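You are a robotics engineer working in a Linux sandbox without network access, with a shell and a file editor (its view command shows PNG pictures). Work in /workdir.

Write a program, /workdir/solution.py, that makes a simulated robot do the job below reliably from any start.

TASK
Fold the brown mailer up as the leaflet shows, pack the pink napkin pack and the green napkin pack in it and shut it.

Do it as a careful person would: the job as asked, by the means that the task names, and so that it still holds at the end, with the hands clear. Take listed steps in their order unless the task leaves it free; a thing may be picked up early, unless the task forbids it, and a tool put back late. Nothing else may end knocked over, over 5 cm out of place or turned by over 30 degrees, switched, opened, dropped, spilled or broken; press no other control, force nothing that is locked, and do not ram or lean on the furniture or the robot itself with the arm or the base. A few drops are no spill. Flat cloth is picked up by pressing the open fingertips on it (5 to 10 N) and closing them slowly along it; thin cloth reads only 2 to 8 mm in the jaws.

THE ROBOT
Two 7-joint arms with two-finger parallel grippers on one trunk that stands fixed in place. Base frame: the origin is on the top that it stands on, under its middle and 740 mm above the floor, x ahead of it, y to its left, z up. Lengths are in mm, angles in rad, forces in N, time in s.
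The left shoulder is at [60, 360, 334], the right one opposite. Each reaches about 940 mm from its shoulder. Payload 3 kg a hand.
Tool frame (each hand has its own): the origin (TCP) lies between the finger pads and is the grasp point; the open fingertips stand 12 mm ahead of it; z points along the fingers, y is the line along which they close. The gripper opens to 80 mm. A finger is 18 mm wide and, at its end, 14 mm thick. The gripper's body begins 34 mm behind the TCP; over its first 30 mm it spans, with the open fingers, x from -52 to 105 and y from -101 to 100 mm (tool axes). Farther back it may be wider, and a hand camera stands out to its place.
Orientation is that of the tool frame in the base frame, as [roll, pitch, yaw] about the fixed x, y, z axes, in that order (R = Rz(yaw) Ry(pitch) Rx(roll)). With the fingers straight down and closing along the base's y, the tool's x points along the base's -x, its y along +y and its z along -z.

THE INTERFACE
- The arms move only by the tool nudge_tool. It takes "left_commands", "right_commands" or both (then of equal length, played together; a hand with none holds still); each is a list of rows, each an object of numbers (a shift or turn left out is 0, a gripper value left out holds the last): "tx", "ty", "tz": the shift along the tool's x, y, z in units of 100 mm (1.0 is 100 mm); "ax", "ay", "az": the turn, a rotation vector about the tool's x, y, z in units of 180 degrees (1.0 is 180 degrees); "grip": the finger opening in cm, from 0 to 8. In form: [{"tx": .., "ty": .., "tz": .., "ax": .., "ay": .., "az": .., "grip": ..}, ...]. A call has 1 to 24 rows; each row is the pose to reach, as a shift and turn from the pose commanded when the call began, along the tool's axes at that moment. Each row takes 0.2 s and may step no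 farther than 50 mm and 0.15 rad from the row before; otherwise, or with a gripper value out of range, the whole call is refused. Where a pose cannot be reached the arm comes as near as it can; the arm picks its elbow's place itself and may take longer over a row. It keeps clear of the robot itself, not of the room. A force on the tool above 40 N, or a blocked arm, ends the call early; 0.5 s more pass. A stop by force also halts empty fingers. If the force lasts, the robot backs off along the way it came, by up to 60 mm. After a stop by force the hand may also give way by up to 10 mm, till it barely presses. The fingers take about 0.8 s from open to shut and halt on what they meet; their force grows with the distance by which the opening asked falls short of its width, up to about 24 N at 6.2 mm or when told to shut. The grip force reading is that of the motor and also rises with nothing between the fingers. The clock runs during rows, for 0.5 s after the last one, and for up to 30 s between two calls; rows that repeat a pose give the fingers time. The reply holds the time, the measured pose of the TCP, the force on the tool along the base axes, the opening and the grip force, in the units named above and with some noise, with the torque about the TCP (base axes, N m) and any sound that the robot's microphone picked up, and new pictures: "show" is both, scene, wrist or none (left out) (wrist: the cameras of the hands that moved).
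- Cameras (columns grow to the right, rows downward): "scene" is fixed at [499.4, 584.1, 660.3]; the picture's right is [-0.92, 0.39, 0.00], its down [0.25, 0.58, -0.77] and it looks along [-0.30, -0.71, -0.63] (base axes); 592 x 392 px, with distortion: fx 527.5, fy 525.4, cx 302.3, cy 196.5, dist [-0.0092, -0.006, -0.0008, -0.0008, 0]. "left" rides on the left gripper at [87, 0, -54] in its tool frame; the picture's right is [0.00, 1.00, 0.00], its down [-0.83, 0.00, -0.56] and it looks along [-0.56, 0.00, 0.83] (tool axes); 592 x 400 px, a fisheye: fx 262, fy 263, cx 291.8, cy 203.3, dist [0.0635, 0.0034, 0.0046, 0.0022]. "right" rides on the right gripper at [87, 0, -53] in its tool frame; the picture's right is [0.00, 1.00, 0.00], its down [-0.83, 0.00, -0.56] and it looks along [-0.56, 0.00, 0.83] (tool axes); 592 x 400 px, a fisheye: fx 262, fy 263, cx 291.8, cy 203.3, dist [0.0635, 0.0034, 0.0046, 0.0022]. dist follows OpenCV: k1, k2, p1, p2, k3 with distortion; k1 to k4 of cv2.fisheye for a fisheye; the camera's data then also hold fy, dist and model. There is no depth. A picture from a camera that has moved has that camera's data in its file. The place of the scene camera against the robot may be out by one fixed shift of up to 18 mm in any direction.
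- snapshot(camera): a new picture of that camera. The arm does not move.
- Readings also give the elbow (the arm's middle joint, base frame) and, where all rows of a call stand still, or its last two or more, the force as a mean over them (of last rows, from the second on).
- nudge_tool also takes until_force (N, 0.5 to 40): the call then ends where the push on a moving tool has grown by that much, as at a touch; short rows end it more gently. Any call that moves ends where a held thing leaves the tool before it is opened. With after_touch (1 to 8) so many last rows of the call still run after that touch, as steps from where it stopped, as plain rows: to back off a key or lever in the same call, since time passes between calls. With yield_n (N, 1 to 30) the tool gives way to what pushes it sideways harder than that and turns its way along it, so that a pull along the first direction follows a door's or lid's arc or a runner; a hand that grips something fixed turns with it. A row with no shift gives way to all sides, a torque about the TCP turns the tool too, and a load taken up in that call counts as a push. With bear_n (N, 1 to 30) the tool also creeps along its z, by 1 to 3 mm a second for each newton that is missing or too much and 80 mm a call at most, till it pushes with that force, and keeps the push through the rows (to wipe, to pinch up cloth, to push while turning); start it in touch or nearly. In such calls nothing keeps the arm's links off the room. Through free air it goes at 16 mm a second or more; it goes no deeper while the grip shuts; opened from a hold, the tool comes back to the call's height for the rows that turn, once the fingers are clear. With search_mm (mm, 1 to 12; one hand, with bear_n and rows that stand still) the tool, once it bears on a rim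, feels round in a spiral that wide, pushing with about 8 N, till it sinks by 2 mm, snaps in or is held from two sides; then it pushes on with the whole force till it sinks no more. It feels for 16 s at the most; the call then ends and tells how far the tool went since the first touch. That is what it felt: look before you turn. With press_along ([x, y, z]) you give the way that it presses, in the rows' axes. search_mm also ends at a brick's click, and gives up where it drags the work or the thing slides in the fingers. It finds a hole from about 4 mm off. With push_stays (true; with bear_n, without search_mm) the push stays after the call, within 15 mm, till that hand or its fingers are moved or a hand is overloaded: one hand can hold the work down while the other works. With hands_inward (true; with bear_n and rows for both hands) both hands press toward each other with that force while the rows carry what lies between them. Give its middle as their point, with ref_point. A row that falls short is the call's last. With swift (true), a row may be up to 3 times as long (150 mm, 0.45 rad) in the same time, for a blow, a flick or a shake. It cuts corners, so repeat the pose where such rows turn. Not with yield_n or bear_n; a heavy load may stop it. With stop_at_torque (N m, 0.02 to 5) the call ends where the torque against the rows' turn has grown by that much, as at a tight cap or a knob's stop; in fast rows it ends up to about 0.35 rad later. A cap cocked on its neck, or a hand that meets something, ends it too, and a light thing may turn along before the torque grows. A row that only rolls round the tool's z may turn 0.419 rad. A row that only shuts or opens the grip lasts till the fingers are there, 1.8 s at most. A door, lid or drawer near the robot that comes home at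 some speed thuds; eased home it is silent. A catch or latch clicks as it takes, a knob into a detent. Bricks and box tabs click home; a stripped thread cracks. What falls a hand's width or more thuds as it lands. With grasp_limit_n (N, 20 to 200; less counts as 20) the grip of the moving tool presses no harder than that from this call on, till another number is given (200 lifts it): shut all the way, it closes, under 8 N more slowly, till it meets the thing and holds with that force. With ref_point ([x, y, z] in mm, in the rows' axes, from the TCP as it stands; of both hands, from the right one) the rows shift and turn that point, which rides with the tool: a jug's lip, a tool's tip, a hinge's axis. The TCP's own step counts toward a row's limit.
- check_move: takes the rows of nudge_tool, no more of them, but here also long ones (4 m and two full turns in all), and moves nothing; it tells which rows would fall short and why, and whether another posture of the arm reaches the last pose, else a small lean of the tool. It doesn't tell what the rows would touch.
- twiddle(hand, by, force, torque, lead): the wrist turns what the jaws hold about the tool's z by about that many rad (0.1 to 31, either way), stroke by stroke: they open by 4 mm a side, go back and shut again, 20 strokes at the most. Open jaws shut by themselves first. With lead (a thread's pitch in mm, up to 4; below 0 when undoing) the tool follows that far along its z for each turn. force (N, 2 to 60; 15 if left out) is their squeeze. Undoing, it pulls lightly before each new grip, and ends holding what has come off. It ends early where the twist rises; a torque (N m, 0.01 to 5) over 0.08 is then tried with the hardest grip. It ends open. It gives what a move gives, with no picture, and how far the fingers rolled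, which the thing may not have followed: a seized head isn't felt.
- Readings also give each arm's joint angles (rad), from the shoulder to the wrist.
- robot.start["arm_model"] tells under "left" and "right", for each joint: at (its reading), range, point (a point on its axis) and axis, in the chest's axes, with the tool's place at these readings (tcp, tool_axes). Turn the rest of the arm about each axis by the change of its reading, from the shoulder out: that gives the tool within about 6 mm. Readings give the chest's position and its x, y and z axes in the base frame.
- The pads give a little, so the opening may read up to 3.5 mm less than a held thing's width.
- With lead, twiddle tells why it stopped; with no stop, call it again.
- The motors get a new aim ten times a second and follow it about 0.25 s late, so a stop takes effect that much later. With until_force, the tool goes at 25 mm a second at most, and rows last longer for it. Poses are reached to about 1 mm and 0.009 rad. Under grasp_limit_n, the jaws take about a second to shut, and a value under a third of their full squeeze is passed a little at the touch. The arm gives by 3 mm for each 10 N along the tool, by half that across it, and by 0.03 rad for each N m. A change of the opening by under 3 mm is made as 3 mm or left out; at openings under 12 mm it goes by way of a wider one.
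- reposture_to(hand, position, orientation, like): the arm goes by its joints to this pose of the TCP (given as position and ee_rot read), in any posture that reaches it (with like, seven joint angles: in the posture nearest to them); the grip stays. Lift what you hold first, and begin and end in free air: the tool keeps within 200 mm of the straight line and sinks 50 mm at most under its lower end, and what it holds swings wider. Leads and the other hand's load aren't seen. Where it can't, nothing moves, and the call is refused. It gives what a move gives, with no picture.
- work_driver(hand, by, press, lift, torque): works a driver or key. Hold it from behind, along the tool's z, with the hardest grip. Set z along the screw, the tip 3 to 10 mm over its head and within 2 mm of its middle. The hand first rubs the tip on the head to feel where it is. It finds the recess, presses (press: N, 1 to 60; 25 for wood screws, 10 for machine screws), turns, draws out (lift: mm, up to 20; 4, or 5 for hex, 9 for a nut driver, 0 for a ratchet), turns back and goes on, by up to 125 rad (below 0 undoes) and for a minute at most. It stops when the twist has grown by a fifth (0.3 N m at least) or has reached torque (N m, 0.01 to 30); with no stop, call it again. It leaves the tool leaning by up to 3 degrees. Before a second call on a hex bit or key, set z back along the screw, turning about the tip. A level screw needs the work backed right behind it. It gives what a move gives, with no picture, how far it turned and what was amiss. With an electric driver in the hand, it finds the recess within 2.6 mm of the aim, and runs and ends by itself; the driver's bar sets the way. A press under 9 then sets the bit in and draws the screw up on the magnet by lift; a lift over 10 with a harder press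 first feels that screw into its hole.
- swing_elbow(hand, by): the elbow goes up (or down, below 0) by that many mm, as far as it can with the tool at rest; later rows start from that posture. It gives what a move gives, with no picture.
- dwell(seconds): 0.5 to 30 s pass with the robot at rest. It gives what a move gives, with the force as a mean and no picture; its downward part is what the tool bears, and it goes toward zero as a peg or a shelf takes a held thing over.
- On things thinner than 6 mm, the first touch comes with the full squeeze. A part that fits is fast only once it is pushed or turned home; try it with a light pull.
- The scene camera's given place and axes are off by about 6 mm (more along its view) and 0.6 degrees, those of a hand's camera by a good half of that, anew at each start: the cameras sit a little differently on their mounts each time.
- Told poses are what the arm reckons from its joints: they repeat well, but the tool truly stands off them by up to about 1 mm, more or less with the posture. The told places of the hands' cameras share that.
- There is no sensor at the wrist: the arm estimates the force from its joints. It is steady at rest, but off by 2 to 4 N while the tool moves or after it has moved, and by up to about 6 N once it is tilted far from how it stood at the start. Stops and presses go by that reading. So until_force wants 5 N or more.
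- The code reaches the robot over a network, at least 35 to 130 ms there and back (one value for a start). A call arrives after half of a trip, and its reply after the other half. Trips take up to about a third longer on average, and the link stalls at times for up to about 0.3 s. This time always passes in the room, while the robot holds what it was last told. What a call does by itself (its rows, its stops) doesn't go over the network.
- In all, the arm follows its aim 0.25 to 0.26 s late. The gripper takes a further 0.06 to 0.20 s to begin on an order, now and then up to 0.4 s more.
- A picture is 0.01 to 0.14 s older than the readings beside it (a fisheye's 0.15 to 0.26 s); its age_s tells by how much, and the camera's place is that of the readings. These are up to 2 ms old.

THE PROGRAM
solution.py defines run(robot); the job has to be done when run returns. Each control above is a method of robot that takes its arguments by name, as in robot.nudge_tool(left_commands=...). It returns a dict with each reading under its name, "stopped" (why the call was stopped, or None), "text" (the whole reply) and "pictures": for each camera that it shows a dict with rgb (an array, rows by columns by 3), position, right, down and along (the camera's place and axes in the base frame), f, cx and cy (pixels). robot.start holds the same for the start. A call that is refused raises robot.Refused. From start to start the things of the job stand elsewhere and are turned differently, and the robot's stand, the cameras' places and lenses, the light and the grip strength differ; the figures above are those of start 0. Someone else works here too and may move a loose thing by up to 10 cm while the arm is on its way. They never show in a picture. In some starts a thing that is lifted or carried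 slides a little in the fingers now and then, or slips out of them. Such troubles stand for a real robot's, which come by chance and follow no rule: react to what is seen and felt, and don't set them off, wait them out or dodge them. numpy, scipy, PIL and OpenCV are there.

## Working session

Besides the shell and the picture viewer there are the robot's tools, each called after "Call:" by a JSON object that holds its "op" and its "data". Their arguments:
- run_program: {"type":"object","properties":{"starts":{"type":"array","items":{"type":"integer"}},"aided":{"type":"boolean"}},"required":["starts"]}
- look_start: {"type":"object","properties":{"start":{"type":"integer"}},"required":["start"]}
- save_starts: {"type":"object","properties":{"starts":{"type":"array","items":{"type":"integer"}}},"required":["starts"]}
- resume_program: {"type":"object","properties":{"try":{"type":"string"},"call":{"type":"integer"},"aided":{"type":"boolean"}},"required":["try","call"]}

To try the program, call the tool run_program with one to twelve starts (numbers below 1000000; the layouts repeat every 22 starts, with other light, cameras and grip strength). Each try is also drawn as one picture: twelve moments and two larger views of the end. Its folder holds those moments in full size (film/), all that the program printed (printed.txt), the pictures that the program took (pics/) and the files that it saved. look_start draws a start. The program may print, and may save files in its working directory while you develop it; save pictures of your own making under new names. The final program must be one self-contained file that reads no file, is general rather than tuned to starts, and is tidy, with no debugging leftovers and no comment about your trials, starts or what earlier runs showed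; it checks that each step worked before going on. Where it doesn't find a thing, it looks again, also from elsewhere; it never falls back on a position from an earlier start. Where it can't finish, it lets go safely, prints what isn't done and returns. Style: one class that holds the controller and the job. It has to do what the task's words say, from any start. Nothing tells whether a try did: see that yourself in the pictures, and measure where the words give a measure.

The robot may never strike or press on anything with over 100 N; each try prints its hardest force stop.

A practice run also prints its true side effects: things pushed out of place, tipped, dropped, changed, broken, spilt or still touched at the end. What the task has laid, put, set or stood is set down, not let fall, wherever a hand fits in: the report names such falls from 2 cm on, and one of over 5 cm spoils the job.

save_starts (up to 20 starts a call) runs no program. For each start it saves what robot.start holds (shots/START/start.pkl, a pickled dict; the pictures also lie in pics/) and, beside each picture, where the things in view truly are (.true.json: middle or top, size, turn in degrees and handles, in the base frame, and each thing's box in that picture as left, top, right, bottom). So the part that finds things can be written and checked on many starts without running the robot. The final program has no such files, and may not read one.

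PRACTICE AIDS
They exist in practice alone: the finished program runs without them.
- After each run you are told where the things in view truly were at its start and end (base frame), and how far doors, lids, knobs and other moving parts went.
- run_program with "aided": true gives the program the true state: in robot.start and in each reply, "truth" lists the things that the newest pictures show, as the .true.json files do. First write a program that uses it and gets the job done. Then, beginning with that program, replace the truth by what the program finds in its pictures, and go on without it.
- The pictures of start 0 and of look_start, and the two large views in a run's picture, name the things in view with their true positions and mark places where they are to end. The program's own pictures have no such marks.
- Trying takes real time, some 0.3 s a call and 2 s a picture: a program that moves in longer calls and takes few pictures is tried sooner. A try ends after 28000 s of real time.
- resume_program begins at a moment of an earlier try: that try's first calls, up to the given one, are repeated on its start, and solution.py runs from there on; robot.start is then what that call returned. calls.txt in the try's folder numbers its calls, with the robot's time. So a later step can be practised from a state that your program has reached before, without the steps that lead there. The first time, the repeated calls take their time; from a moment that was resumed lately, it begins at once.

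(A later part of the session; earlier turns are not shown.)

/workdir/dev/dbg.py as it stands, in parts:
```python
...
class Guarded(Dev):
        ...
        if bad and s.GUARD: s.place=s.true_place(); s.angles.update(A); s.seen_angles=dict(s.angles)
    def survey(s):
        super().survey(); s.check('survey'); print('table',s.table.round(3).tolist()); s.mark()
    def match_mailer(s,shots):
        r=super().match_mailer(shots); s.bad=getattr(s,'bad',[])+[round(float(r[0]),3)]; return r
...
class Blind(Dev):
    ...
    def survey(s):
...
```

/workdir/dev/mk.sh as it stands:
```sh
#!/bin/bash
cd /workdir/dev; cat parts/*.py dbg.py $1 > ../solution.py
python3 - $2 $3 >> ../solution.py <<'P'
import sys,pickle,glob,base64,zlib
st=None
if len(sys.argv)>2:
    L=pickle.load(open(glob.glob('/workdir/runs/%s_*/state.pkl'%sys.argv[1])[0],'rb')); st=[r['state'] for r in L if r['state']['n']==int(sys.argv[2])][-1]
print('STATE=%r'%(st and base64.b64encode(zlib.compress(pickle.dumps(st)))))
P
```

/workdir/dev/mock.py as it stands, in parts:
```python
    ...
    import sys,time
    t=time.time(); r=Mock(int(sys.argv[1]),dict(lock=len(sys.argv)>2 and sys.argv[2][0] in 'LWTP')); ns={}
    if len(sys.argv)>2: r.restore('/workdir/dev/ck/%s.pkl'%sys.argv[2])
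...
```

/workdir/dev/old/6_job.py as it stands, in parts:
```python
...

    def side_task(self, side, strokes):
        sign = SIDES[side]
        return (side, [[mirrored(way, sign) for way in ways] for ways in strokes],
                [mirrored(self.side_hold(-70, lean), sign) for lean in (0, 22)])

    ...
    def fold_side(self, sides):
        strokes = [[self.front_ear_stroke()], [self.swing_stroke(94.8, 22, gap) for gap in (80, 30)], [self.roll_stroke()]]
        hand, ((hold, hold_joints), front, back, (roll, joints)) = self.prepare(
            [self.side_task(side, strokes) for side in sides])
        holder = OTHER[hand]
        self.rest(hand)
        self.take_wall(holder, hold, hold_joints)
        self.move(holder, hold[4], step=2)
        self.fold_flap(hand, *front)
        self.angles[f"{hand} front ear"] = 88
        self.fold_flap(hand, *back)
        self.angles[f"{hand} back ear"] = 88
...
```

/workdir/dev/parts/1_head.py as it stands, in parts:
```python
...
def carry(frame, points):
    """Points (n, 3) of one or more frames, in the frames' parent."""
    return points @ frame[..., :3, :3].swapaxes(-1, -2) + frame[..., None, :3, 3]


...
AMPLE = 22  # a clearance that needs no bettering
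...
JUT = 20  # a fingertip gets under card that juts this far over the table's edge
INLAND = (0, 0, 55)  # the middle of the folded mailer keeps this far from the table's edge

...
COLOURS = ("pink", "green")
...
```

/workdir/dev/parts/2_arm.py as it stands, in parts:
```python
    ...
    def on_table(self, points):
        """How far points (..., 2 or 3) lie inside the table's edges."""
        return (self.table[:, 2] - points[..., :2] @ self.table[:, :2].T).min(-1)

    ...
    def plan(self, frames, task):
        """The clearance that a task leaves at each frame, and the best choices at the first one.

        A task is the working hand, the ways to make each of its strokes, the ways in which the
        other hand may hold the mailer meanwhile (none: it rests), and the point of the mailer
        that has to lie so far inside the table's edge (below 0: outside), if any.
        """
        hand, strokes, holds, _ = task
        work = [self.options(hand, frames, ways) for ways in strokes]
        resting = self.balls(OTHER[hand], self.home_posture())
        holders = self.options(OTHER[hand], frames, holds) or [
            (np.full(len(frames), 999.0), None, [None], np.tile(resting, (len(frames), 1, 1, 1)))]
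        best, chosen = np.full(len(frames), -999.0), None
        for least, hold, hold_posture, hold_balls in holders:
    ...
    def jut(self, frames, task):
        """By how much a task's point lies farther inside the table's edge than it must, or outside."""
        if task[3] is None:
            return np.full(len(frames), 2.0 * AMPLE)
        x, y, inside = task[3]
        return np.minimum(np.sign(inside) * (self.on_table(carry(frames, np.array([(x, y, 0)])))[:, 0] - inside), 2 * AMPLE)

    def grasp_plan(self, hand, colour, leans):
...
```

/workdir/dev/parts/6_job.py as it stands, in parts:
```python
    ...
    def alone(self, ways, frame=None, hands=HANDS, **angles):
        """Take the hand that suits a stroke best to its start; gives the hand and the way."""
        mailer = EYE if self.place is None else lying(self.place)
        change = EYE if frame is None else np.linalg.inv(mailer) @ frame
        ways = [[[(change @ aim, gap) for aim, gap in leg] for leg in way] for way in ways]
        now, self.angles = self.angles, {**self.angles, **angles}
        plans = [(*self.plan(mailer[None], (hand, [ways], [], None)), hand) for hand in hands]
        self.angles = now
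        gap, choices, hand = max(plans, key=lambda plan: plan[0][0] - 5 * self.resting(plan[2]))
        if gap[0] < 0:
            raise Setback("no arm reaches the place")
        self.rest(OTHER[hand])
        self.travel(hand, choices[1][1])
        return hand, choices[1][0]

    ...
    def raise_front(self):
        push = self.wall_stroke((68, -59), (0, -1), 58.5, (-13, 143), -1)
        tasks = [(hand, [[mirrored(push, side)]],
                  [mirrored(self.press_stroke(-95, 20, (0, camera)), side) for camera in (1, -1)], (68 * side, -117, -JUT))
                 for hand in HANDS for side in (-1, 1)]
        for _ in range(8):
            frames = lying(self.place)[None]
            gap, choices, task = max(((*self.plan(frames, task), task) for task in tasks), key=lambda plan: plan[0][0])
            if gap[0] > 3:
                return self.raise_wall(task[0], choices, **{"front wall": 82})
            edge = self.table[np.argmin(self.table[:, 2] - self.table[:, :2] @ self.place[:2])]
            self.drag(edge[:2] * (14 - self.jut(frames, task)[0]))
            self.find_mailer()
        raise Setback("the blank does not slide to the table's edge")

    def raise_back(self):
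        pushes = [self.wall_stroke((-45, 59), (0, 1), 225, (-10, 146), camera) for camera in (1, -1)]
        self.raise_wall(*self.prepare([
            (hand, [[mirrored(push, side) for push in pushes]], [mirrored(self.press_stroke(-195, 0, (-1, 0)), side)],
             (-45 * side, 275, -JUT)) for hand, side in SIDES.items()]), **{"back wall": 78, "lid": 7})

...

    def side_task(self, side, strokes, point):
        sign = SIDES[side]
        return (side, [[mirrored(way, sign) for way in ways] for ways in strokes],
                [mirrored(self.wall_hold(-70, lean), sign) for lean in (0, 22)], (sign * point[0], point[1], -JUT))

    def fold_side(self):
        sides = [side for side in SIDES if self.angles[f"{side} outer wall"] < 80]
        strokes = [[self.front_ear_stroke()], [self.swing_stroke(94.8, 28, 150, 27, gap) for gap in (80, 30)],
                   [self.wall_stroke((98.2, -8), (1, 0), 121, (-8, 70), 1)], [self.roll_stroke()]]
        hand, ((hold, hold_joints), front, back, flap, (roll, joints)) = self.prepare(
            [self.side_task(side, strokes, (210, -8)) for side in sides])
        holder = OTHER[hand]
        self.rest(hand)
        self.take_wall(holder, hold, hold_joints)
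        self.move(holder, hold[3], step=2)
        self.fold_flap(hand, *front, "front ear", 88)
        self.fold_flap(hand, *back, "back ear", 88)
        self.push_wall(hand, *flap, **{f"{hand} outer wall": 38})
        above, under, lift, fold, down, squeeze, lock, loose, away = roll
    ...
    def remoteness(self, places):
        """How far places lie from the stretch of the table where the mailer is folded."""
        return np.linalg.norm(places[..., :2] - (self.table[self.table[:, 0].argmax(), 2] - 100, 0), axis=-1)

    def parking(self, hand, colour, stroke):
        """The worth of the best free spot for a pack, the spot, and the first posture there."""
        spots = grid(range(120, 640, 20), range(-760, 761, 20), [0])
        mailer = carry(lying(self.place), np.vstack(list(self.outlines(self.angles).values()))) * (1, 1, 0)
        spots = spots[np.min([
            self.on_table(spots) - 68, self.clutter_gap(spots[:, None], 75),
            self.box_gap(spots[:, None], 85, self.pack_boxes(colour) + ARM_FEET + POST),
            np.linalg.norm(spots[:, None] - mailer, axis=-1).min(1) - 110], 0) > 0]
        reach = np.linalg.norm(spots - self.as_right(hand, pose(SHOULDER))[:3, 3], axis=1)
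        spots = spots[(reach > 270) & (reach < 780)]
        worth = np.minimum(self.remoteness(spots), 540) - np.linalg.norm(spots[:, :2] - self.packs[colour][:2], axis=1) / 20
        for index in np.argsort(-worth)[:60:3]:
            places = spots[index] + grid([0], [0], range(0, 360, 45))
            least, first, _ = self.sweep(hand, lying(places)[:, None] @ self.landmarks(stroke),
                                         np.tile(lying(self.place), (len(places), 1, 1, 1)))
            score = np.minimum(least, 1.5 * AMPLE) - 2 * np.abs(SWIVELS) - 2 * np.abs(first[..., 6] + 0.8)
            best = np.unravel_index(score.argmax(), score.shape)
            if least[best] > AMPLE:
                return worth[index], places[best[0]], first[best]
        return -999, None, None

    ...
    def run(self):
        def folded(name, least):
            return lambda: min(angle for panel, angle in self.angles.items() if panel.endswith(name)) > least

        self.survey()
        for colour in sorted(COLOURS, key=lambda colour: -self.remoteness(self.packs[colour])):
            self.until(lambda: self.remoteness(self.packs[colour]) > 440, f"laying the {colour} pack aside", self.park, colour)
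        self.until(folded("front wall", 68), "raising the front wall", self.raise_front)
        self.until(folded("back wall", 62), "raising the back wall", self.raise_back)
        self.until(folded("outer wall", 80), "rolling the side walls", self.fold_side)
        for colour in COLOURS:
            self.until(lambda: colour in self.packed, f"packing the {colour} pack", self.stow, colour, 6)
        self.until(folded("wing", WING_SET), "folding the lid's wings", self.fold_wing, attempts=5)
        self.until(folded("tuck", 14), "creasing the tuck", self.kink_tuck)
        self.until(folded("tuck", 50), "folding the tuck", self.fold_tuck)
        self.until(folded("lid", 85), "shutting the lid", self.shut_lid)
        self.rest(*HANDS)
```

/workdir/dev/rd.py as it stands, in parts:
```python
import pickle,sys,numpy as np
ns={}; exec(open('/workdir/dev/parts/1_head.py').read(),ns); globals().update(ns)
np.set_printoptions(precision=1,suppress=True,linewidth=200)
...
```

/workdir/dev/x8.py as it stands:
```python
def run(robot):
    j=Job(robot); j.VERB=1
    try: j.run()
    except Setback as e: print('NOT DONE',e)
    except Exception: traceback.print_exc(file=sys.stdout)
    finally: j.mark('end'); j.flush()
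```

```bash
cd /workdir/dev; ls old old/parts_038; grep -n "def raise_back" -A12 old/parts_038/*job.py; grep -n "def jut" -A10 old/parts_038/*.py; grep -n "def raise_front" -A22 old/parts_038/*job.py; grep -n "def raise_wall" -A14 old/parts_038/*job.py; grep -h "prepared\|haul " ../runs/03[0-9]*/printed.txt | grep -v "^[0-9]" | head -60
```

```text
old:
1_head.py
2_arm.py
3_move.py
5_strokes.py
6_job.py
dbg_040.py
parts_038

old/parts_038:
1_head.py
2_arm.py
3_move.py
5_strokes.py
6_job.py
161:    def raise_back(self):
162-        pushes = [self.wall_stroke((-45, 59), (0, 1), 225, (-10, 146), camera) for camera in (1, -1)]
163-        self.raise_wall(*self.prepare([
164-            (hand, [[mirrored(push, side) for push in pushes]], [mirrored(self.press_stroke(-195, 0, (-1, 0)), side)],
165-             (-45 * side, 275)) for hand, side in SIDES.items()]))
166-
167-    def fold_flap(self, hand, stroke, joints):
168-        above, start, fold, away = stroke
169-        self.travel(hand, joints)
170-        self.move(hand, above + start, step=15)
171-        self.move(hand, fold, step=8, turn=6)
172-        self.wait(4)
173-        self.move(hand, away, step=15)
old/parts_038/2_arm.py:219:    def jut(self, frames, task):
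old/parts_038/2_arm.py-220-        """By how much more than it must the task's point juts over the table's edge."""
old/parts_038/2_arm.py-221-        if task[3] is None:
old/parts_038/2_arm.py-222-            return np.full(len(frames), 2.0 * AMPLE)
old/parts_038/2_arm.py-223-        return np.minimum(-self.on_table(carry(frames, np.array([(*task[3], 0)])))[:, 0] - JUT, 2 * AMPLE)
old/parts_038/2_arm.py-224-
old/parts_038/2_arm.py-225-    def home_posture(self):
old/parts_038/2_arm.py-226-        return self.posture("right", HOME, 0)
old/parts_038/2_arm.py-227-
145:    def raise_front(self):
146-        push = self.wall_stroke((68, -59), (0, -1), 58.5, (-13, 143), -1)
147-        tasks = [(hand, [[mirrored(push, side)]],
148-                  [mirrored(self.press_stroke(-95, 20, (0, camera)), side) for camera in (1, -1)], (68 * side, -117.5))
149-                 for hand in HANDS for side in (-1, 1)]
150-        for _ in range(8):
151-            frames = lying(self.place)[None]
152-            gap, choices, task = max(((*self.plan(frames, task), task) for task in tasks), key=lambda plan: plan[0][0])
153-            print('F gap', gap, self.jut(frames, task))
154-            if gap[0] > 3:
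155-                return self.raise_wall(task[0], choices)
156-            edge = self.table[np.argmin(self.table[:, 2] - self.table[:, :2] @ self.place[:2])]
157-            self.drag(edge[:2] * (14 - self.jut(frames, task)[0]))
158-            self.find_mailer()
159-        raise Setback("the blank does not slide to the table's edge")
160-
161-    def raise_back(self):
162-        pushes = [self.wall_stroke((-45, 59), (0, 1), 225, (-10, 146), camera) for camera in (1, -1)]
163-        self.raise_wall(*self.prepare([
164-            (hand, [[mirrored(push, side) for push in pushes]], [mirrored(self.press_stroke(-195, 0, (-1, 0)), side)],
165-             (-45 * side, 275)) for hand, side in SIDES.items()]))
166-
167-    def fold_flap(self, hand, stroke, joints):
135:    def raise_wall(self, hand, choices):
136-        ((above, near, down), joints), work = choices
137-        holder = OTHER[hand]
138-        self.rest(hand)
139-        self.travel(holder, joints)
140-        self.move(holder, above + near, step=25)
141-        self.move(holder, down, step=2)
142-        self.push_wall(hand, *work)
143-        self.move(holder, above, step=20)
144-
145-    def raise_front(self):
146-        push = self.wall_stroke((68, -59), (0, -1), 58.5, (-13, 143), -1)
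147-        tasks = [(hand, [[mirrored(push, side)]],
148-                  [mirrored(self.press_stroke(-95, 20, (0, camera)), side) for camera in (1, -1)], (68 * side, -117.5))
149-                 for hand in HANDS for side in (-1, 1)]
haul left [359. -35.  88.] [364.5 -17.5  14. ] [370.   0. -60.]
prepared left [369.   1. -60.] swivels [1.1, 0.7] gap 23
haul left [369.   1. -60.] [367.    0.5 -97.5] [ 365.    0. -135.]
prepared left [ 365.    0. -135.] swivels [-0.7, 0.3, 0.7, 0.0, 0.3] gap 33
prepared left [ 365.    0. -135.] swivels [-0.7, 0.3, 0.7, 0.0, 0.3] gap 33
prepared left [ 364.   -1. -135.] swivels [-0.7, 0.3, 1.1, 0.0, 0.3] gap 32
prepared left [ 365.    0. -135.] swivels [-0.7, 0.3, 0.7, 0.0, 0.3] gap 33
prepared left [ 365.    0. -135.] swivels [-0.7, 0.3, 0.7, 0.0, 0.3] gap 33
haul left [ 365.    0. -135.] [365.   0. -90.] [365.   0. -45.]
prepared right [365.   0. -45.] swivels [0.0, 0.3, 0.7, 0.0, 1.1] gap 20
prepared right [363.   2. -45.] swivels [-0.7, -0.7] gap 10
haul right [364.   2. -44.] [364.5   1.  -74.5] [ 365.    0. -105.]
prepared left [ 365.    1. -105.] swivels [-0.7, 0.0] gap 11
prepared left [ 366.    0. -106.] swivels [0.3, 0.0] gap 32
```

```bash
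cd /workdir/dev; ls ../runs; grep -l "raise_wall" ../runs/*/printed.txt; head -60 ../runs/038*/printed.txt
```

```text
003_start19
004_start20
005_start18
006_start18
007_start18
009_start18
010_start18
011_start18
012_start18
013_start18
014_start18
015_start18
016_start18
017_start18
018_start18
019_start18
020_start18
021_start18
022_start18
023_start18
024_start1
024_start18
024_start4
025_start1
025_start18
026_start18
027_start18
028_start1
028_start18
028_start8
029_start18
029_start8
030_start18
031_start18
032_start18
033_start18
034_start18
035_start18
036_start18
037_start18
038_start18
039_start18
040_start0
040_start13
040_start14
040_start15
040_start17
040_start19
040_start20
040_start27
040_start3
040_start8
../runs/030_start18/printed.txt
state at 71 [1, 0]
prepared left [ 365.    0. -135.] swivels [-0.7, 0.3, 0.7, 0.0, 0.3] gap 33
75 take_wall M+0+0+0  |r F2,1,1 w55.9
76 hold M+1+1+0 fw=90 |r F0,-2,-1 w2.9
77 grip M+1+1+0  |r F-2,-2,-0 w2.9
78 fold_side M+1+1+0  |r F1,-2,10 w2.9 e4
80 fold_flap M+1+1+0  |l F-1,0,0 w0.0
81 fold M+1+1-1 lfe=152 |l F-1,0,-1 w0.0
83 away M+1+1+0 lfe=88 |l F-0,-1,0 w0.0
86 fold_flap M+1+1+0 lbe=4 |l F-1,-1,0 w79.8
88 fold M+1+1+0 bw=81 lbe=148 |l F0,-2,0 w79.8
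90 away M+1+1+0 lbe=85 |l F-0,-1,-1 w80.1
92 push_wall M+1+1+0 bw=78 |l F-1,-0,-1 w54.1
94 push M+1+1+0 low=64 lwt=7 liw=6 |l F-2,-1,-1 w54.1
96 away M+1+1+0 low=34 lwt=1 liw=1 |l F-0,0,-2 w54.1
98 fold_side M+1+1+0  |l F-0,-1,1 w0.0
99 lift M+1+1+0 lbe=89 low=87 lwt=5 liw=4 |l F-2,1,-1 w0.0
100 fold M+1+1+0 lbe=91 low=82 lwt=76 liw=20 |l F-0,0,3 w70.2
101 down M+1+1+0 bw=80 lfe=89 lbe=89 low=88 lwt=64 liw=86 |l F-1,-2,2 w50.2
105 squeeze M+0+0+0 bw=82 low=90 liw=113 |l F1,1,0 w11.7
107 lock M+1+1+0 lwt=70 liw=108 |l F-3,-7,23 w15.6 e10
109 lock M+1+1+0 bw=88 lwt=88 liw=92 |l F-2,-4,17 w16.1 e8
   heard click, click
110 loose M+0+0+0  |l F-1,-0,1 w44.2
111 away M+1+1+0  |l F1,-0,-0 w44.2
113 leave_wall M+0+0+0  |r F0,-1,-1 w56.2 e4
114 leave_wall M+0+0+0  |r F0,0,-2 w56.2 e4
== S1: call 115 t333 cpu14
haul left [ 365.    0. -135.] [365.   0. -90.] [365.   0. -45.]
119 take_wall M+0+0+0  |l F-1,-1,0 w56.2
120 hold M+0+0+0  |l F-2,1,0 w2.9
121 grip M+0+0+0  |l F-2,1,0 w2.9
123 haul M+0+0+90  |l F-1,1,-1 w2.9
124 leave_wall M+0+0+0  |l F1,0,-1 w55.9
125 leave_wall M+0+0+0  |l F-0,-0,1 w55.9
prepared right [365.   0. -45.] swivels [0.0, 0.3, 0.7, 0.0, 1.1] gap 20
129 take_wall M-3+0+0  |l F-1,0,-0 w55.9
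130 hold M-2+1+0  |l F-1,1,-1 w2.9
131 grip M-2+1+0  |l F-1,1,-1 w2.9
132 fold_side M-2+1+0  |l F-3,1,10 w2.9 e4
134 fold_flap M-2+1+0  |r F-2,-0,0 w0.0
135 fold M-2+1+0 rfe=151 |r F0,2,-1 w0.0
137 away M-2+1+0 rfe=87 |r F-0,1,-2 w0.0
140 fold_flap M-2+1+0  |r F-0,-1,2 w79.6
142 fold M-5+4+2 rbe=139 rw=-3 |r F1,-2,1 w79.3
144 away M-2+1+0 lwt=87 rbe=80 rw=-2 |r F-0,-1,-2 w79.6
146 push_wall M-3+0+0  |r F0,-1,-1 w53.6
148 push M-4+1+0 rbe=87 row=63 rwt=7 riw=6 |r F2,-0,0 w53.8
150 away M-4+1+0 row=33 rwt=1 riw=1 |r F-1,-1,0 w53.6
153 fold_side M-3+0+0 ld=5 rbe=82 |r F1,1,0 w0.0
154 lift M-4+1+0 rfe=89 rbe=89 row=85 rwt=5 riw=4 |r F2,-1,0 w0.0
155 fold M-4+1+0 row=81 rwt=85 riw=10 |r F-3,0,2 w70.2
156 down M-2+1+0 row=89 rwt=92 riw=58 |r F-3,-1,1 w50.4
158 squeeze M-1+0+0 rwt=72 riw=102 |r F-4,-2,-1 w13.5 e2
160 lock M-2+1+0 row=90 rwt=92 riw=88 |r F1,-3,21 w16.4 e7
   heard click, click
161 loose M-2+1+0  |r F-0,0,-1 w44.2
162 away M-2+1+0  |r F1,-0,-1 w44.2
164 leave_wall M-3+0+0  |l F-0,1,-1 w55.9 e2
165 leave_wall M-3+0+0  |l F-0,1,-1 w55.9
```

```bash
cd /workdir/dev; head -50 ../runs/030_start18/printed.txt
```

```text
3 drag M+0+0+0  |l F1,-1,2 w60.1
4 down M+0+0+0  |l F4,2,10 w59.8 e3
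6 drag M+2-87+1  |l F2,4,7 w59.8 e2
7 rise M+2-87+1  |l F0,0,0 w60.1
[array([39.5]), array([-8.6])]
   posture right off 0.11 False
   posture right off 0.07 True
12 raise_wall M+0+0+0  |r F-0,1,-1 w80.1
13 raise_wall M+1+0+0  |r F-5,5,23 w80.1 e8
15 raise_wall M+1+0+0  |l F1,-0,-0 w54.1
16 raise_wall M+1+0+0 fw=42 |l F2,-4,-3 w54.9
17 raise_wall M+2+1+1 fw=96 |l F2,-4,2 w54.9 e2
18 raise_wall M+2+1+1 fw=105 |l F1,-3,1 w54.6 e2
19 raise_wall M+2+1+1 fw=112 |l F1,-3,2 w54.3 e2
20 raise_wall M+2+1+1 fw=121 |l F0,-4,3 w54.3 e2
21 raise_wall M+2+1+1 fw=129 |l F-0,-4,4 w54.1 e2
22 raise_wall M+2+1+1 fw=136 lfe=-2 rfe=-2 |l F1,-4,6 w54.1 e4
23 raise_wall M+2+1+1 fw=141 lfe=-11 rfe=-11 |l F2,-5,11 w53.8 e6
25 away M+2+1+1 fw=83 lfe=-4 rfe=-4 |l F2,-0,1 w54.1
26 raise_wall M+1+1+1  |r F-2,-0,-2 w80.1
== F: call 27 t58 cpu1
haul left [359. -35.  88.] [364.5 -17.5  14. ] [370.   0. -60.]
31 take_wall M+0+0+0  |l F1,0,1 w56.9
32 hold M+0+0+0 fw=90 |l F0,1,3 w2.9
33 grip M+0+0+0  |l F1,1,2 w2.9
36 haul M+36-9-148  |l F0,-1,1 w2.9
37 leave_wall M-1-0+0 fw=83 |l F-0,1,1 w56.4
38 leave_wall M-1-0+0  |l F-0,0,-0 w56.4
prepared left [369.   1. -60.] swivels [1.1, 0.7] gap 23
42 raise_wall M+0+0+0  |r F-2,-2,1 w80.1
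43 raise_wall M+0+0+0 tilt1  |r F0,-6,22 w80.1 e7
45 raise_wall M+0+0+0 tilt1  |l F1,0,0 w53.3
47 raise_wall M+0+0+0 bw=39 ld=13 t=4 |l F-0,1,-1 w53.8
48 raise_wall M+0+0+1 bw=97 ld=10 |l F1,1,-2 w53.6
49 raise_wall M+0+0+1 bw=106 |l F-1,0,0 w53.6
50 raise_wall M+0+0+1 bw=114 |l F-1,1,0 w53.3
51 raise_wall M+0+0+1 bw=122 ld=8 |l F0,1,1 w53.6
52 raise_wall M+0+0+1 bw=131 |l F-1,2,1 w53.3
53 raise_wall M+0+0+1 bw=136 ld=12 |l F-0,2,0 w53.6
54 raise_wall M+0+0+1 bw=139 ld=19 rbe=-5 |l F3,1,1 w53.8
56 away M+0+0+1 tilt1 bw=80 ld=8 t=2 rbe=-1 |l F-0,1,-1 w53.3
57 raise_wall M+0+0+0  |r F-1,-0,-1 w80.1
== B: call 58 t160 cpu27
```

```bash
cd /workdir/dev; python3 - <<'E'
def sub(f,a,b,n=1):
    s=open(f).read(); assert s.count(a)>=1,(f,a); open(f,'w').write(s.replace(a,b))
sub('parts/2_arm.py','''        """By how much a task's point lies farther inside the table's edge than it must, or outside."""
        if task[3] is None:
            return np.full(len(frames), 2.0 * AMPLE)
        x, y, inside = task[3]
        return np.minimum(np.sign(inside) * (self.on_table(carry(frames, np.array([(x, y, 0)])))[:, 0] - inside), 2 * AMPLE)
''','''        """By how much a task's points lie farther inside the table's edge than they must, or outside."""
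        points = np.reshape(task[3], (-1, 3))
        spare = np.sign(points[:, 2]) * (self.on_table(carry(frames, points * (1, 1, 0))) - points[:, 2])
        return spare.min(1, initial=2 * AMPLE)
''')
sub('parts/2_arm.py','''(none: it rests), and the point of the mailer
        that has to lie so far inside the table's edge (below 0: outside), if any.''','''(none: it rests), and the points of the mailer
        that have to lie so far inside the table's edge (below 0: outside), each as x, y and how far.''')
sub('parts/1_head.py','INLAND = (0, 0, 55)','INLAND = [(0, 0, 55)]')
sub('parts/6_job.py','(hand, [ways], [], None)','(hand, [ways], [], [])')
sub('parts/6_job.py','''for camera in (1, -1)], (68 * side, -117, -JUT))
''','''for camera in (1, -1)],
                  [(68 * side, -117, -JUT), (-95 * side, 20, 30)])
''')
sub('parts/6_job.py','''(-45 * side, 275, -JUT)) for hand''','''[(-45 * side, 275, -JUT), (-195 * side, -47, 3), (-195 * side, 47, 3)]) for hand''')
sub('parts/6_job.py','''    def side_task(self, side, strokes, point):''','''    def side_task(self, side, strokes):''')
sub('parts/6_job.py','''for lean in (0, 22)], (sign * point[0], point[1], -JUT))''','''for lean in (0, 22)],
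                [(210 * sign, -8, -JUT), (98 * sign, -8, 5), (-70 * sign, -59, 20)])''')
sub('parts/6_job.py','self.side_task(side, strokes, (210, -8))','self.side_task(side, strokes)')
E
./mk.sh x8.py; timeout -s INT 570 python3 mock.py 0 2>&1 | tail -n +23 | cut -c1-150
```

```text
38 push M-0+1-0 fw=139 |r F-1,-0,8 w53.6 e2
40 away M-0+1-0 fw=80 |r F0,0,0 w54.0
41 above M-0+1-0  |l F0,0,0 w80.0
== raising the back wall: call 44 t120 cpu42
haul right [ 327.4 -124.   127.5] [308.7 -22.  198.8] [290.  80. 270.]
47 take_wall M+0+0+0  |r F0,0,0 w72.0
48 hold M+0+0+0 fw=90 |r F0,1,1 w1.0
49 grip M+0+0+0  |r F-0,1,1 w2.7
51 haul M+184-94+142  |r F0,-0,0 w1.2
52 leave_wall M+0+0+0 fw=80 |r F0,0,0 w72.0
53 leave_wall M+0+0+0  |r F0,0,0 w72.0
prepared left [290.1  79.8 -90. ] gap 33
56 raise_wall M+0+0+0  |r F0,0,0 w80.0
57 down M+0+0+0  |r F0,0,23 w80.0 e7
59 push_wall M+0+0+0 bw=-2 ld=-4 row=-2 |l F0,0,0 w54.0
63 push M+0+0+0 bw=138 ld=10 t=2 row=-0 |l F0,-0,2 w53.9
65 away M+0+0+0 bw=80 ld=-0 t=-0 |l F0,0,0 w54.0
66 above M+0+0+0  |r F0,0,0 w80.0
== rolling the side walls: call 68 t203 cpu68
haul right [290.1  79.8 -89.9] [ 302.6   79.9 -112.5] [ 315.   80. -135.]
73 take_wall M+0+0+0  |r F0,0,0 w72.0
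74 hold M+0+0+0 fw=90 |r F0,1,1 w1.0
75 grip M+0+0+0  |r F0,0,1 w2.7
76 haul M-0+25-45  |r F0,0,0 w1.2
77 leave_wall M-0+0+0 fw=80 |r F0,0,0 w72.0
78 leave_wall M-0+0+0  |r F0,0,0 w72.0
prepared left [ 315.2   79.9 -134.9] gap 12
82 take_wall M+0+0+0  |r F0,0,0 w72.0
83 hold M+0+0+0 fw=90 |r F0,0,1 w1.0
84 grip M+0+0+0  |r F0,0,0 w2.4
85 fold_side M+0+0+0  |r F-3,1,13 w3.0 e3
87 fold_flap M-0+0-0  |l F0,0,0 w1.0
88 fold M+0-0+0 lfe=148 |l F-1,1,-1 w1.0
90 away M+1-0+0 lfe=84 |l F0,0,0 w1.0
93 fold_flap M+1+0+0  |l F0,0,0 w80.0
95 fold M+3+1-0 lbe=142 |l F-1,-1,2 w79.8
97 away M+3+0+0 lbe=82 |l F0,0,0 w80.0
100 push_wall M+3+0+0  |l F0,0,0 w54.0
102 push M+5+0-0 lfe=86 low=62 lwt=7 liw=6 |l F-2,0,1 w54.2
104 away M+6+0+0 lfe=84 low=35 lwt=-0 liw=-0 |l F0,0,0 w54.0
106 fold_side M+6+0+0 tilt1  |l F0,0,0 w1.0
107 lift M+7+0-0 tilt1 lfe=88 lbe=87 low=82 lwt=6 liw=5 |l F-2,-0,-1 w1.0
108 fold M+8+1-0 low=78 lwt=85 liw=12 |l F-0,-1,3 w70.0
109 down M+7+0+0 lbe=89 low=89 lwt=101 liw=55 |l F2,-0,5 w50.3 e2
111 squeeze M+0-0+0 bw=82 lwt=76 liw=97 |l F7,-1,4 w14.7 e2
113 lock M+1-0+0 lfe=90 low=90 lwt=89 liw=90 |l F-6,-0,23 w16.0 e7
115 lock M+1-0+0 bw=80 |l F-6,0,23 w16.0 e7
117 lock M+0-0+0  |l F-9,0,23 w16.0 e7
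118 loose M+0-0+0  |l F0,0,0 w44.0
119 away M+0-0+0  |l F0,0,0 w44.0
121 leave_wall M+0-0+0  |r F0,0,0 w72.0
122 leave_wall M+0-0+0  |r F0,0,0 w72.0
haul right [ 314.9   79.7 -134.8] [314.9  19.9 -89.9] [315. -40. -45.]
125 take_wall M+0+0+0  |r F0,0,0 w72.0
126 hold M+1+0+0 lwt=86 liw=93 |r F0,1,1 w1.0
127 grip M+1+0+0  |r F0,1,1 w1.9
129 haul M+85+85+90  |r F0,0,0 w1.0
130 leave_wall M+0-0-0  |r F0,0,0 w72.0
131 leave_wall M+0-0-0  |r F0,0,0 w72.0
prepared right [315.3 -40.4 -45.1] gap 12
136 take_wall M-1-1-0  |l F0,0,0 w72.0
137 hold M-5+0-0  |l F0,0,1 w1.0
138 grip M-5+0-0  |l F0,0,1 w1.9
139 fold_side M-5+0-0  |l F3,0,13 w2.7 e4
141 fold_flap M-5+0-0  |r F0,0,0 w1.0
142 fold M-6-0-0 rfe=145 |r F2,1,0 w1.0
144 away M-6-0+0 rfe=82 |r F0,0,0 w1.0
147 fold_flap M-6-0+0  |r F0,0,0 w80.0
149 fold M-8+1+1 rbe=135 |r F1,-1,2 w79.9
151 away M-8+0+0 rbe=77 |r F0,0,0 w80.0
154 push_wall M-8+0+0  |r F0,0,0 w54.0
156 push M-10+0+0 rfe=86 rbe=80 row=59 rwt=7 riw=6 |r F2,-0,1 w54.2
158 away M-11-0+0 rfe=82 rbe=77 row=33 rwt=-0 riw=-0 |r F0,0,0 w54.0
160 fold_side M-11-0+0  |r F0,0,0 w1.0
161 lift M-12+0+0 rfe=88 rbe=86 row=79 rwt=6 riw=5 |r F2,-0,-0 w1.0
162 fold M-13+0+0 row=77 rwt=84 riw=12 |r F0,-0,3 w69.9
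163 down M-12+0-0 rbe=89 row=88 rwt=98 riw=63 |r F-6,-0,8 w50.7 e3
165 squeeze M-1-0-0 rwt=75 riw=98 |r F-11,-1,4 w14.5 e2
167 lock M-2-0-0 bw=82 lwt=85 liw=95 rfe=90 row=90 rwt=90 riw=90 |r F3,0,23 w16.0 e7
169 lock M-2-0-0  |r F5,0,23 w16.0 e7
171 lock M-2-0-0  |r F4,0,23 w16.0 e7
172 loose M-3-0-0 rwt=88 riw=92 |r F0,0,0 w44.0
173 away M-3-0-0  |r F0,0,0 w44.0
175 leave_wall M-3-0-0  |l F0,0,0 w72.0
176 leave_wall M-3-0-0  |l F0,0,0 w72.0
== packing the pink pack: call 177 t533 cpu210
pick right pink [ 261. -488. -128.] [ 0.4 -0.4 -0.8  3.  -1.   0.8 -3.5]
      !! {'right q4': 3.03}
180 above M+0+0+0  |r F0,0,0 w80.0
      !! {'right q4': 3.02}
181 pick M+0+0+0  |r F0,0,0 w80.0
182 down M+0+0+0  |r F0,0,0 w80.0
183 grip M+0+0+0  |r F0,0,0 w51.2
      !! {'right q4': 3.03}
184 pick M+0+0+0  |r F0,0,-0 w51.1
set down [ 180. -620.   45.]
186 set_down M+0+0+0  |r F0,0,-0 w52.1
187 set_down M+0+0+0  |r F0,0,-0 w49.5
188 set_down M+0+0+0  |r F0,0,0 w80.0
189 above M+0+0+0  |r F0,0,0 w80.0
pick right pink [ 180.4 -619.6   45. ] [-1.3 -0.1 -0.   2.9  0.6  0.7 -2.6]
192 above M+0+0+0  |r F0,0,0 w80.0
193 pick M+0+0+0  |r F0,0,0 w80.0
194 down M+0+0+0  |r F0,0,0 w80.0
195 grip M+0+0+0  |r F0,0,0 w51.2
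196 pick M+0+0+0  |r F0,0,-0 w51.1
set down [ 180. -620.   45.]
198 set_down M+0+0+0  |r F0,0,-0 w50.0
199 set_down M+0+0+0  |r F0,0,-0 w49.7
200 set_down M+0+0+0  |r F0,0,0 w80.0
201 above M+0+0+0  |r F0,0,0 w80.0
pick right pink [ 180. -620.   45.] [-1.3 -0.1 -0.   2.9  0.6  0.7 -2.6]
204 above M+0+0+0  |r F0,0,0 w80.0
205 pick M+0+0+0  |r F0,0,0 w80.0
206 down M+0+0+0  |r F0,0,0 w80.0
207 grip M+0+0+0  |r F0,0,0 w51.2
208 pick M+0+0+0  |r F0,0,-0 w51.1
set down [ 180. -620.   45.]
210 set_down M+0+0+0  |r F0,0,-0 w50.0
211 set_down M+0+0+0  |r F0,0,-0 w49.7
212 set_down M+0+0+0  |r F0,0,0 w80.0
213 above M+0+0+0  |r F0,0,0 w80.0
pick right pink [ 180. -620.   45.] [-1.3 -0.1 -0.   2.9  0.6  0.7 -2.6]
216 above M+0+0+0  |r F0,0,0 w80.0
217 pick M+0+0+0  |r F0,0,0 w80.0
218 down M+0+0+0  |r F0,0,0 w80.0
219 grip M+0+0+0  |r F0,0,0 w51.2
220 pick M+0+0+0  |r F0,0,-0 w51.1
set down [ 180. -620.   45.]
222 set_down M+0+0+0  |r F0,0,-0 w50.0
223 set_down M+0+0+0  |r F0,0,-0 w49.7
224 set_down M+0+0+0  |r F0,0,0 w80.0
225 above M+0+0+0  |r F0,0,0 w80.0
pick right pink [ 180. -620.   45.] [-1.3 -0.1 -0.   2.9  0.6  0.7 -2.6]
228 above M+0+0+0  |r F0,0,0 w80.0
229 pick M+0+0+0  |r F0,0,0 w80.0
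230 down M+0+0+0  |r F0,0,0 w80.0
231 grip M+0+0+0  |r F0,0,0 w51.2
232 pick M+0+0+0  |r F0,0,-0 w51.1
set down [ 180. -620.   45.]
234 set_down M+0+0+0  |r F0,0,-0 w50.0
235 set_down M+0+0+0  |r F0,0,-0 w49.7
236 set_down M+0+0+0  |r F0,0,0 w80.0
237 above M+0+0+0  |r F0,0,0 w80.0
pick right pink [ 180. -620.   45.] [-1.3 -0.1 -0.   2.9  0.6  0.7 -2.6]
240 above M+0+0+0  |r F0,0,0 w80.0
241 pick M+0+0+0  |r F0,0,0 w80.0
242 down M+0+0+0  |r F0,0,0 w80.0
243 grip M+0+0+0  |r F0,0,0 w51.2
244 pick M+0+0+0  |r F0,0,-0 w51.1
set down [ 180. -620.   45.]
246 set_down M+0+0+0  |r F0,0,-0 w50.0
247 set_down M+0+0+0  |r F0,0,-0 w49.7
248 set_down M+0+0+0  |r F0,0,0 w80.0
249 above M+0+0+0  |r F0,0,0 w80.0
NOT DONE packing the pink pack did not work
== end: call 250 t686 cpu239
real 238.86291551589966
```

```bash
cd /workdir/dev; cat > ed.py <<'E'
def sub(f,a,b):
    f=f if '.' in f else __import__('glob').glob('/workdir/dev/parts/%s*'%f)[0]
    s=open(f).read(); assert s.count(a)==1,(f,a,s.count(a)); open(f,'w').write(s.replace(a,b))
E
python3 - <<'E'
from ed import sub
sub('6','reach > 270','reach > 340')
sub('dbg.py',"""    def survey(s):
        super().survey()""","""    def survey(s):
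        if s.place is not None: return
        super().survey()""")
sub('dbg.py',"""    def survey(s):
        for hand""","""    def survey(s):
        if s.place is not None: return
        for hand""")
sub('mock.py',"sys.argv[2][0] in 'LWTP'","sys.argv[2][0] in 'LWTPpfcs'")
sub('6','''        for colour in sorted(COLOURS, key=lambda colour: -self.remoteness(self.packs[colour])):''','''        for colour in sorted(self.packs, key=lambda colour: -self.remoteness(self.packs[colour])):''')
E
ls ck | tr '\n' ' '; ./mk.sh x8.py; timeout -s INT 570 python3 mock.py 0 packing 2>&1 | cut -c1-150
```

```text
B.pkl F.pkl L.pkl S1.pkl S2.pkl T.pkl TK.pkl W1.pkl W2.pkl end.pkl laying.pkl packing.pkl raising.pkl rolling.pkl == laying the green pack aside: call 177 t0 cpu1
== laying the pink pack aside: call 177 t0 cpu1
== raising the front wall: call 177 t0 cpu1
== raising the back wall: call 177 t0 cpu1
== rolling the side walls: call 177 t0 cpu1
== packing the pink pack: call 177 t0 cpu1
pick right pink [ 261. -488. -128.] [ 0.4 -0.4 -0.8  3.  -1.   0.8 -3.5]
      !! {'right q4': 3.03}
180 above M-1-0-1 bw=90 lwt=90 liw=90 rwt=90 riw=90 |r F0,0,0 w80.0
      !! {'right q4': 3.02}
181 pick M-1-0-1  |r F0,0,0 w80.0
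182 down M-1-0-1  |r F0,0,0 w80.0
183 grip M-1-0-1  |r F0,0,0 w51.2
      !! {'right q4': 3.03}
184 pick M-1-0-1  |r F0,0,-0 w51.1
set down [240. 380. 135.]
      !! {'left_l2_0|right_l5_2': -13.0}
      !! {'left_l2_0|right_l5_2': -13.0}
187 set_down M-1-0-1  |r F0,0,-0 w49.5
      !! {'left_l2_0|right_l5_2': 12.0}
188 set_down M-1-0-1  |r F0,0,-0 w50.7
189 set_down M-1-0-1  |r F0,0,0 w80.0
      !! {'left_l2_0|right_l5_2': -13.0}
190 above M-1-0-1  |r F0,0,0 w80.0
      !! {'left_l2_0|right_l5_2': -6.0}
pick right pink [240. 380. 135.] [ 0.5  1.1  0.9  1.5 -0.6  0.7 -0.9]
194 above M+0+0+0  |r F0,0,0 w80.0
195 pick M+0+0+0  |r F0,0,0 w80.0
196 down M+0+0+0  |r F0,0,0 w80.0
197 grip M+0+0+0  |r F0,0,0 w51.2
198 pick M+0+0+0  |r F0,0,-0 w51.1
set down [240. 380. 135.]
      !! {'left_l2_0|right_l5_2': -13.0}
      !! {'left_l2_0|right_l5_2': -13.0}
200 set_down M+0+0+0  |r F0,0,-0 w49.5
      !! {'left_l2_0|right_l5_2': 12.0}
201 set_down M+0+0+0  |r F0,0,-0 w50.7
202 set_down M+0+0+0  |r F0,0,0 w80.0
      !! {'left_l2_0|right_l5_2': -13.0}
203 above M+0+0+0  |r F0,0,0 w80.0
      !! {'left_l2_0|right_l5_2': -6.0}
pick right pink [240. 380. 135.] [ 0.5  1.1  0.9  1.5 -0.6  0.7 -0.9]
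207 above M+0+0+0  |r F0,0,0 w80.0
208 pick M+0+0+0  |r F0,0,0 w80.0
209 down M+0+0+0  |r F0,0,0 w80.0
210 grip M+0+0+0  |r F0,0,0 w51.2
211 pick M+0+0+0  |r F0,0,-0 w51.1
set down [240. 380. 135.]
      !! {'left_l2_0|right_l5_2': -13.0}
      !! {'left_l2_0|right_l5_2': -13.0}
213 set_down M+0+0+0  |r F0,0,-0 w49.5
      !! {'left_l2_0|right_l5_2': 12.0}
214 set_down M+0+0+0  |r F0,0,-0 w50.7
215 set_down M+0+0+0  |r F0,0,0 w80.0
      !! {'left_l2_0|right_l5_2': -13.0}
216 above M+0+0+0  |r F0,0,0 w80.0
      !! {'left_l2_0|right_l5_2': -6.0}
pick right pink [240. 380. 135.] [ 0.5  1.1  0.9  1.5 -0.6  0.7 -0.9]
220 above M+0+0+0  |r F0,0,0 w80.0
221 pick M+0+0+0  |r F0,0,0 w80.0
222 down M+0+0+0  |r F0,0,0 w80.0
223 grip M+0+0+0  |r F0,0,0 w51.2
224 pick M+0+0+0  |r F0,0,-0 w51.1
set down [240. 380. 135.]
      !! {'left_l2_0|right_l5_2': -13.0}
      !! {'left_l2_0|right_l5_2': -13.0}
226 set_down M+0+0+0  |r F0,0,-0 w49.5
      !! {'left_l2_0|right_l5_2': 12.0}
227 set_down M+0+0+0  |r F0,0,-0 w50.7
228 set_down M+0+0+0  |r F0,0,0 w80.0
      !! {'left_l2_0|right_l5_2': -13.0}
229 above M+0+0+0  |r F0,0,0 w80.0
      !! {'left_l2_0|right_l5_2': -6.0}
pick right pink [240. 380. 135.] [ 0.5  1.1  0.9  1.5 -0.6  0.7 -0.9]
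233 above M+0+0+0  |r F0,0,0 w80.0
234 pick M+0+0+0  |r F0,0,0 w80.0
235 down M+0+0+0  |r F0,0,0 w80.0
236 grip M+0+0+0  |r F0,0,0 w51.2
237 pick M+0+0+0  |r F0,0,-0 w51.1
set down [240. 380. 135.]
      !! {'left_l2_0|right_l5_2': -13.0}
      !! {'left_l2_0|right_l5_2': -13.0}
239 set_down M+0+0+0  |r F0,0,-0 w49.5
      !! {'left_l2_0|right_l5_2': 12.0}
240 set_down M+0+0+0  |r F0,0,-0 w50.7
241 set_down M+0+0+0  |r F0,0,0 w80.0
      !! {'left_l2_0|right_l5_2': -13.0}
242 above M+0+0+0  |r F0,0,0 w80.0
      !! {'left_l2_0|right_l5_2': -6.0}
pick right pink [240. 380. 135.] [ 0.5  1.1  0.9  1.5 -0.6  0.7 -0.9]
246 above M+0+0+0  |r F0,0,0 w80.0
247 pick M+0+0+0  |r F0,0,0 w80.0
248 down M+0+0+0  |r F0,0,0 w80.0
249 grip M+0+0+0  |r F0,0,0 w51.2
250 pick M+0+0+0  |r F0,0,-0 w51.1
set down [240. 380. 135.]
      !! {'left_l2_0|right_l5_2': -13.0}
      !! {'left_l2_0|right_l5_2': -13.0}
252 set_down M+0+0+0  |r F0,0,-0 w49.5
      !! {'left_l2_0|right_l5_2': 12.0}
253 set_down M+0+0+0  |r F0,0,-0 w50.7
254 set_down M+0+0+0  |r F0,0,0 w80.0
      !! {'left_l2_0|right_l5_2': -13.0}
255 above M+0+0+0  |r F0,0,0 w80.0
      !! {'left_l2_0|right_l5_2': -6.0}
NOT DONE packing the pink pack did not work
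== end: call 256 t147 cpu16
real 15.094833374023438
```

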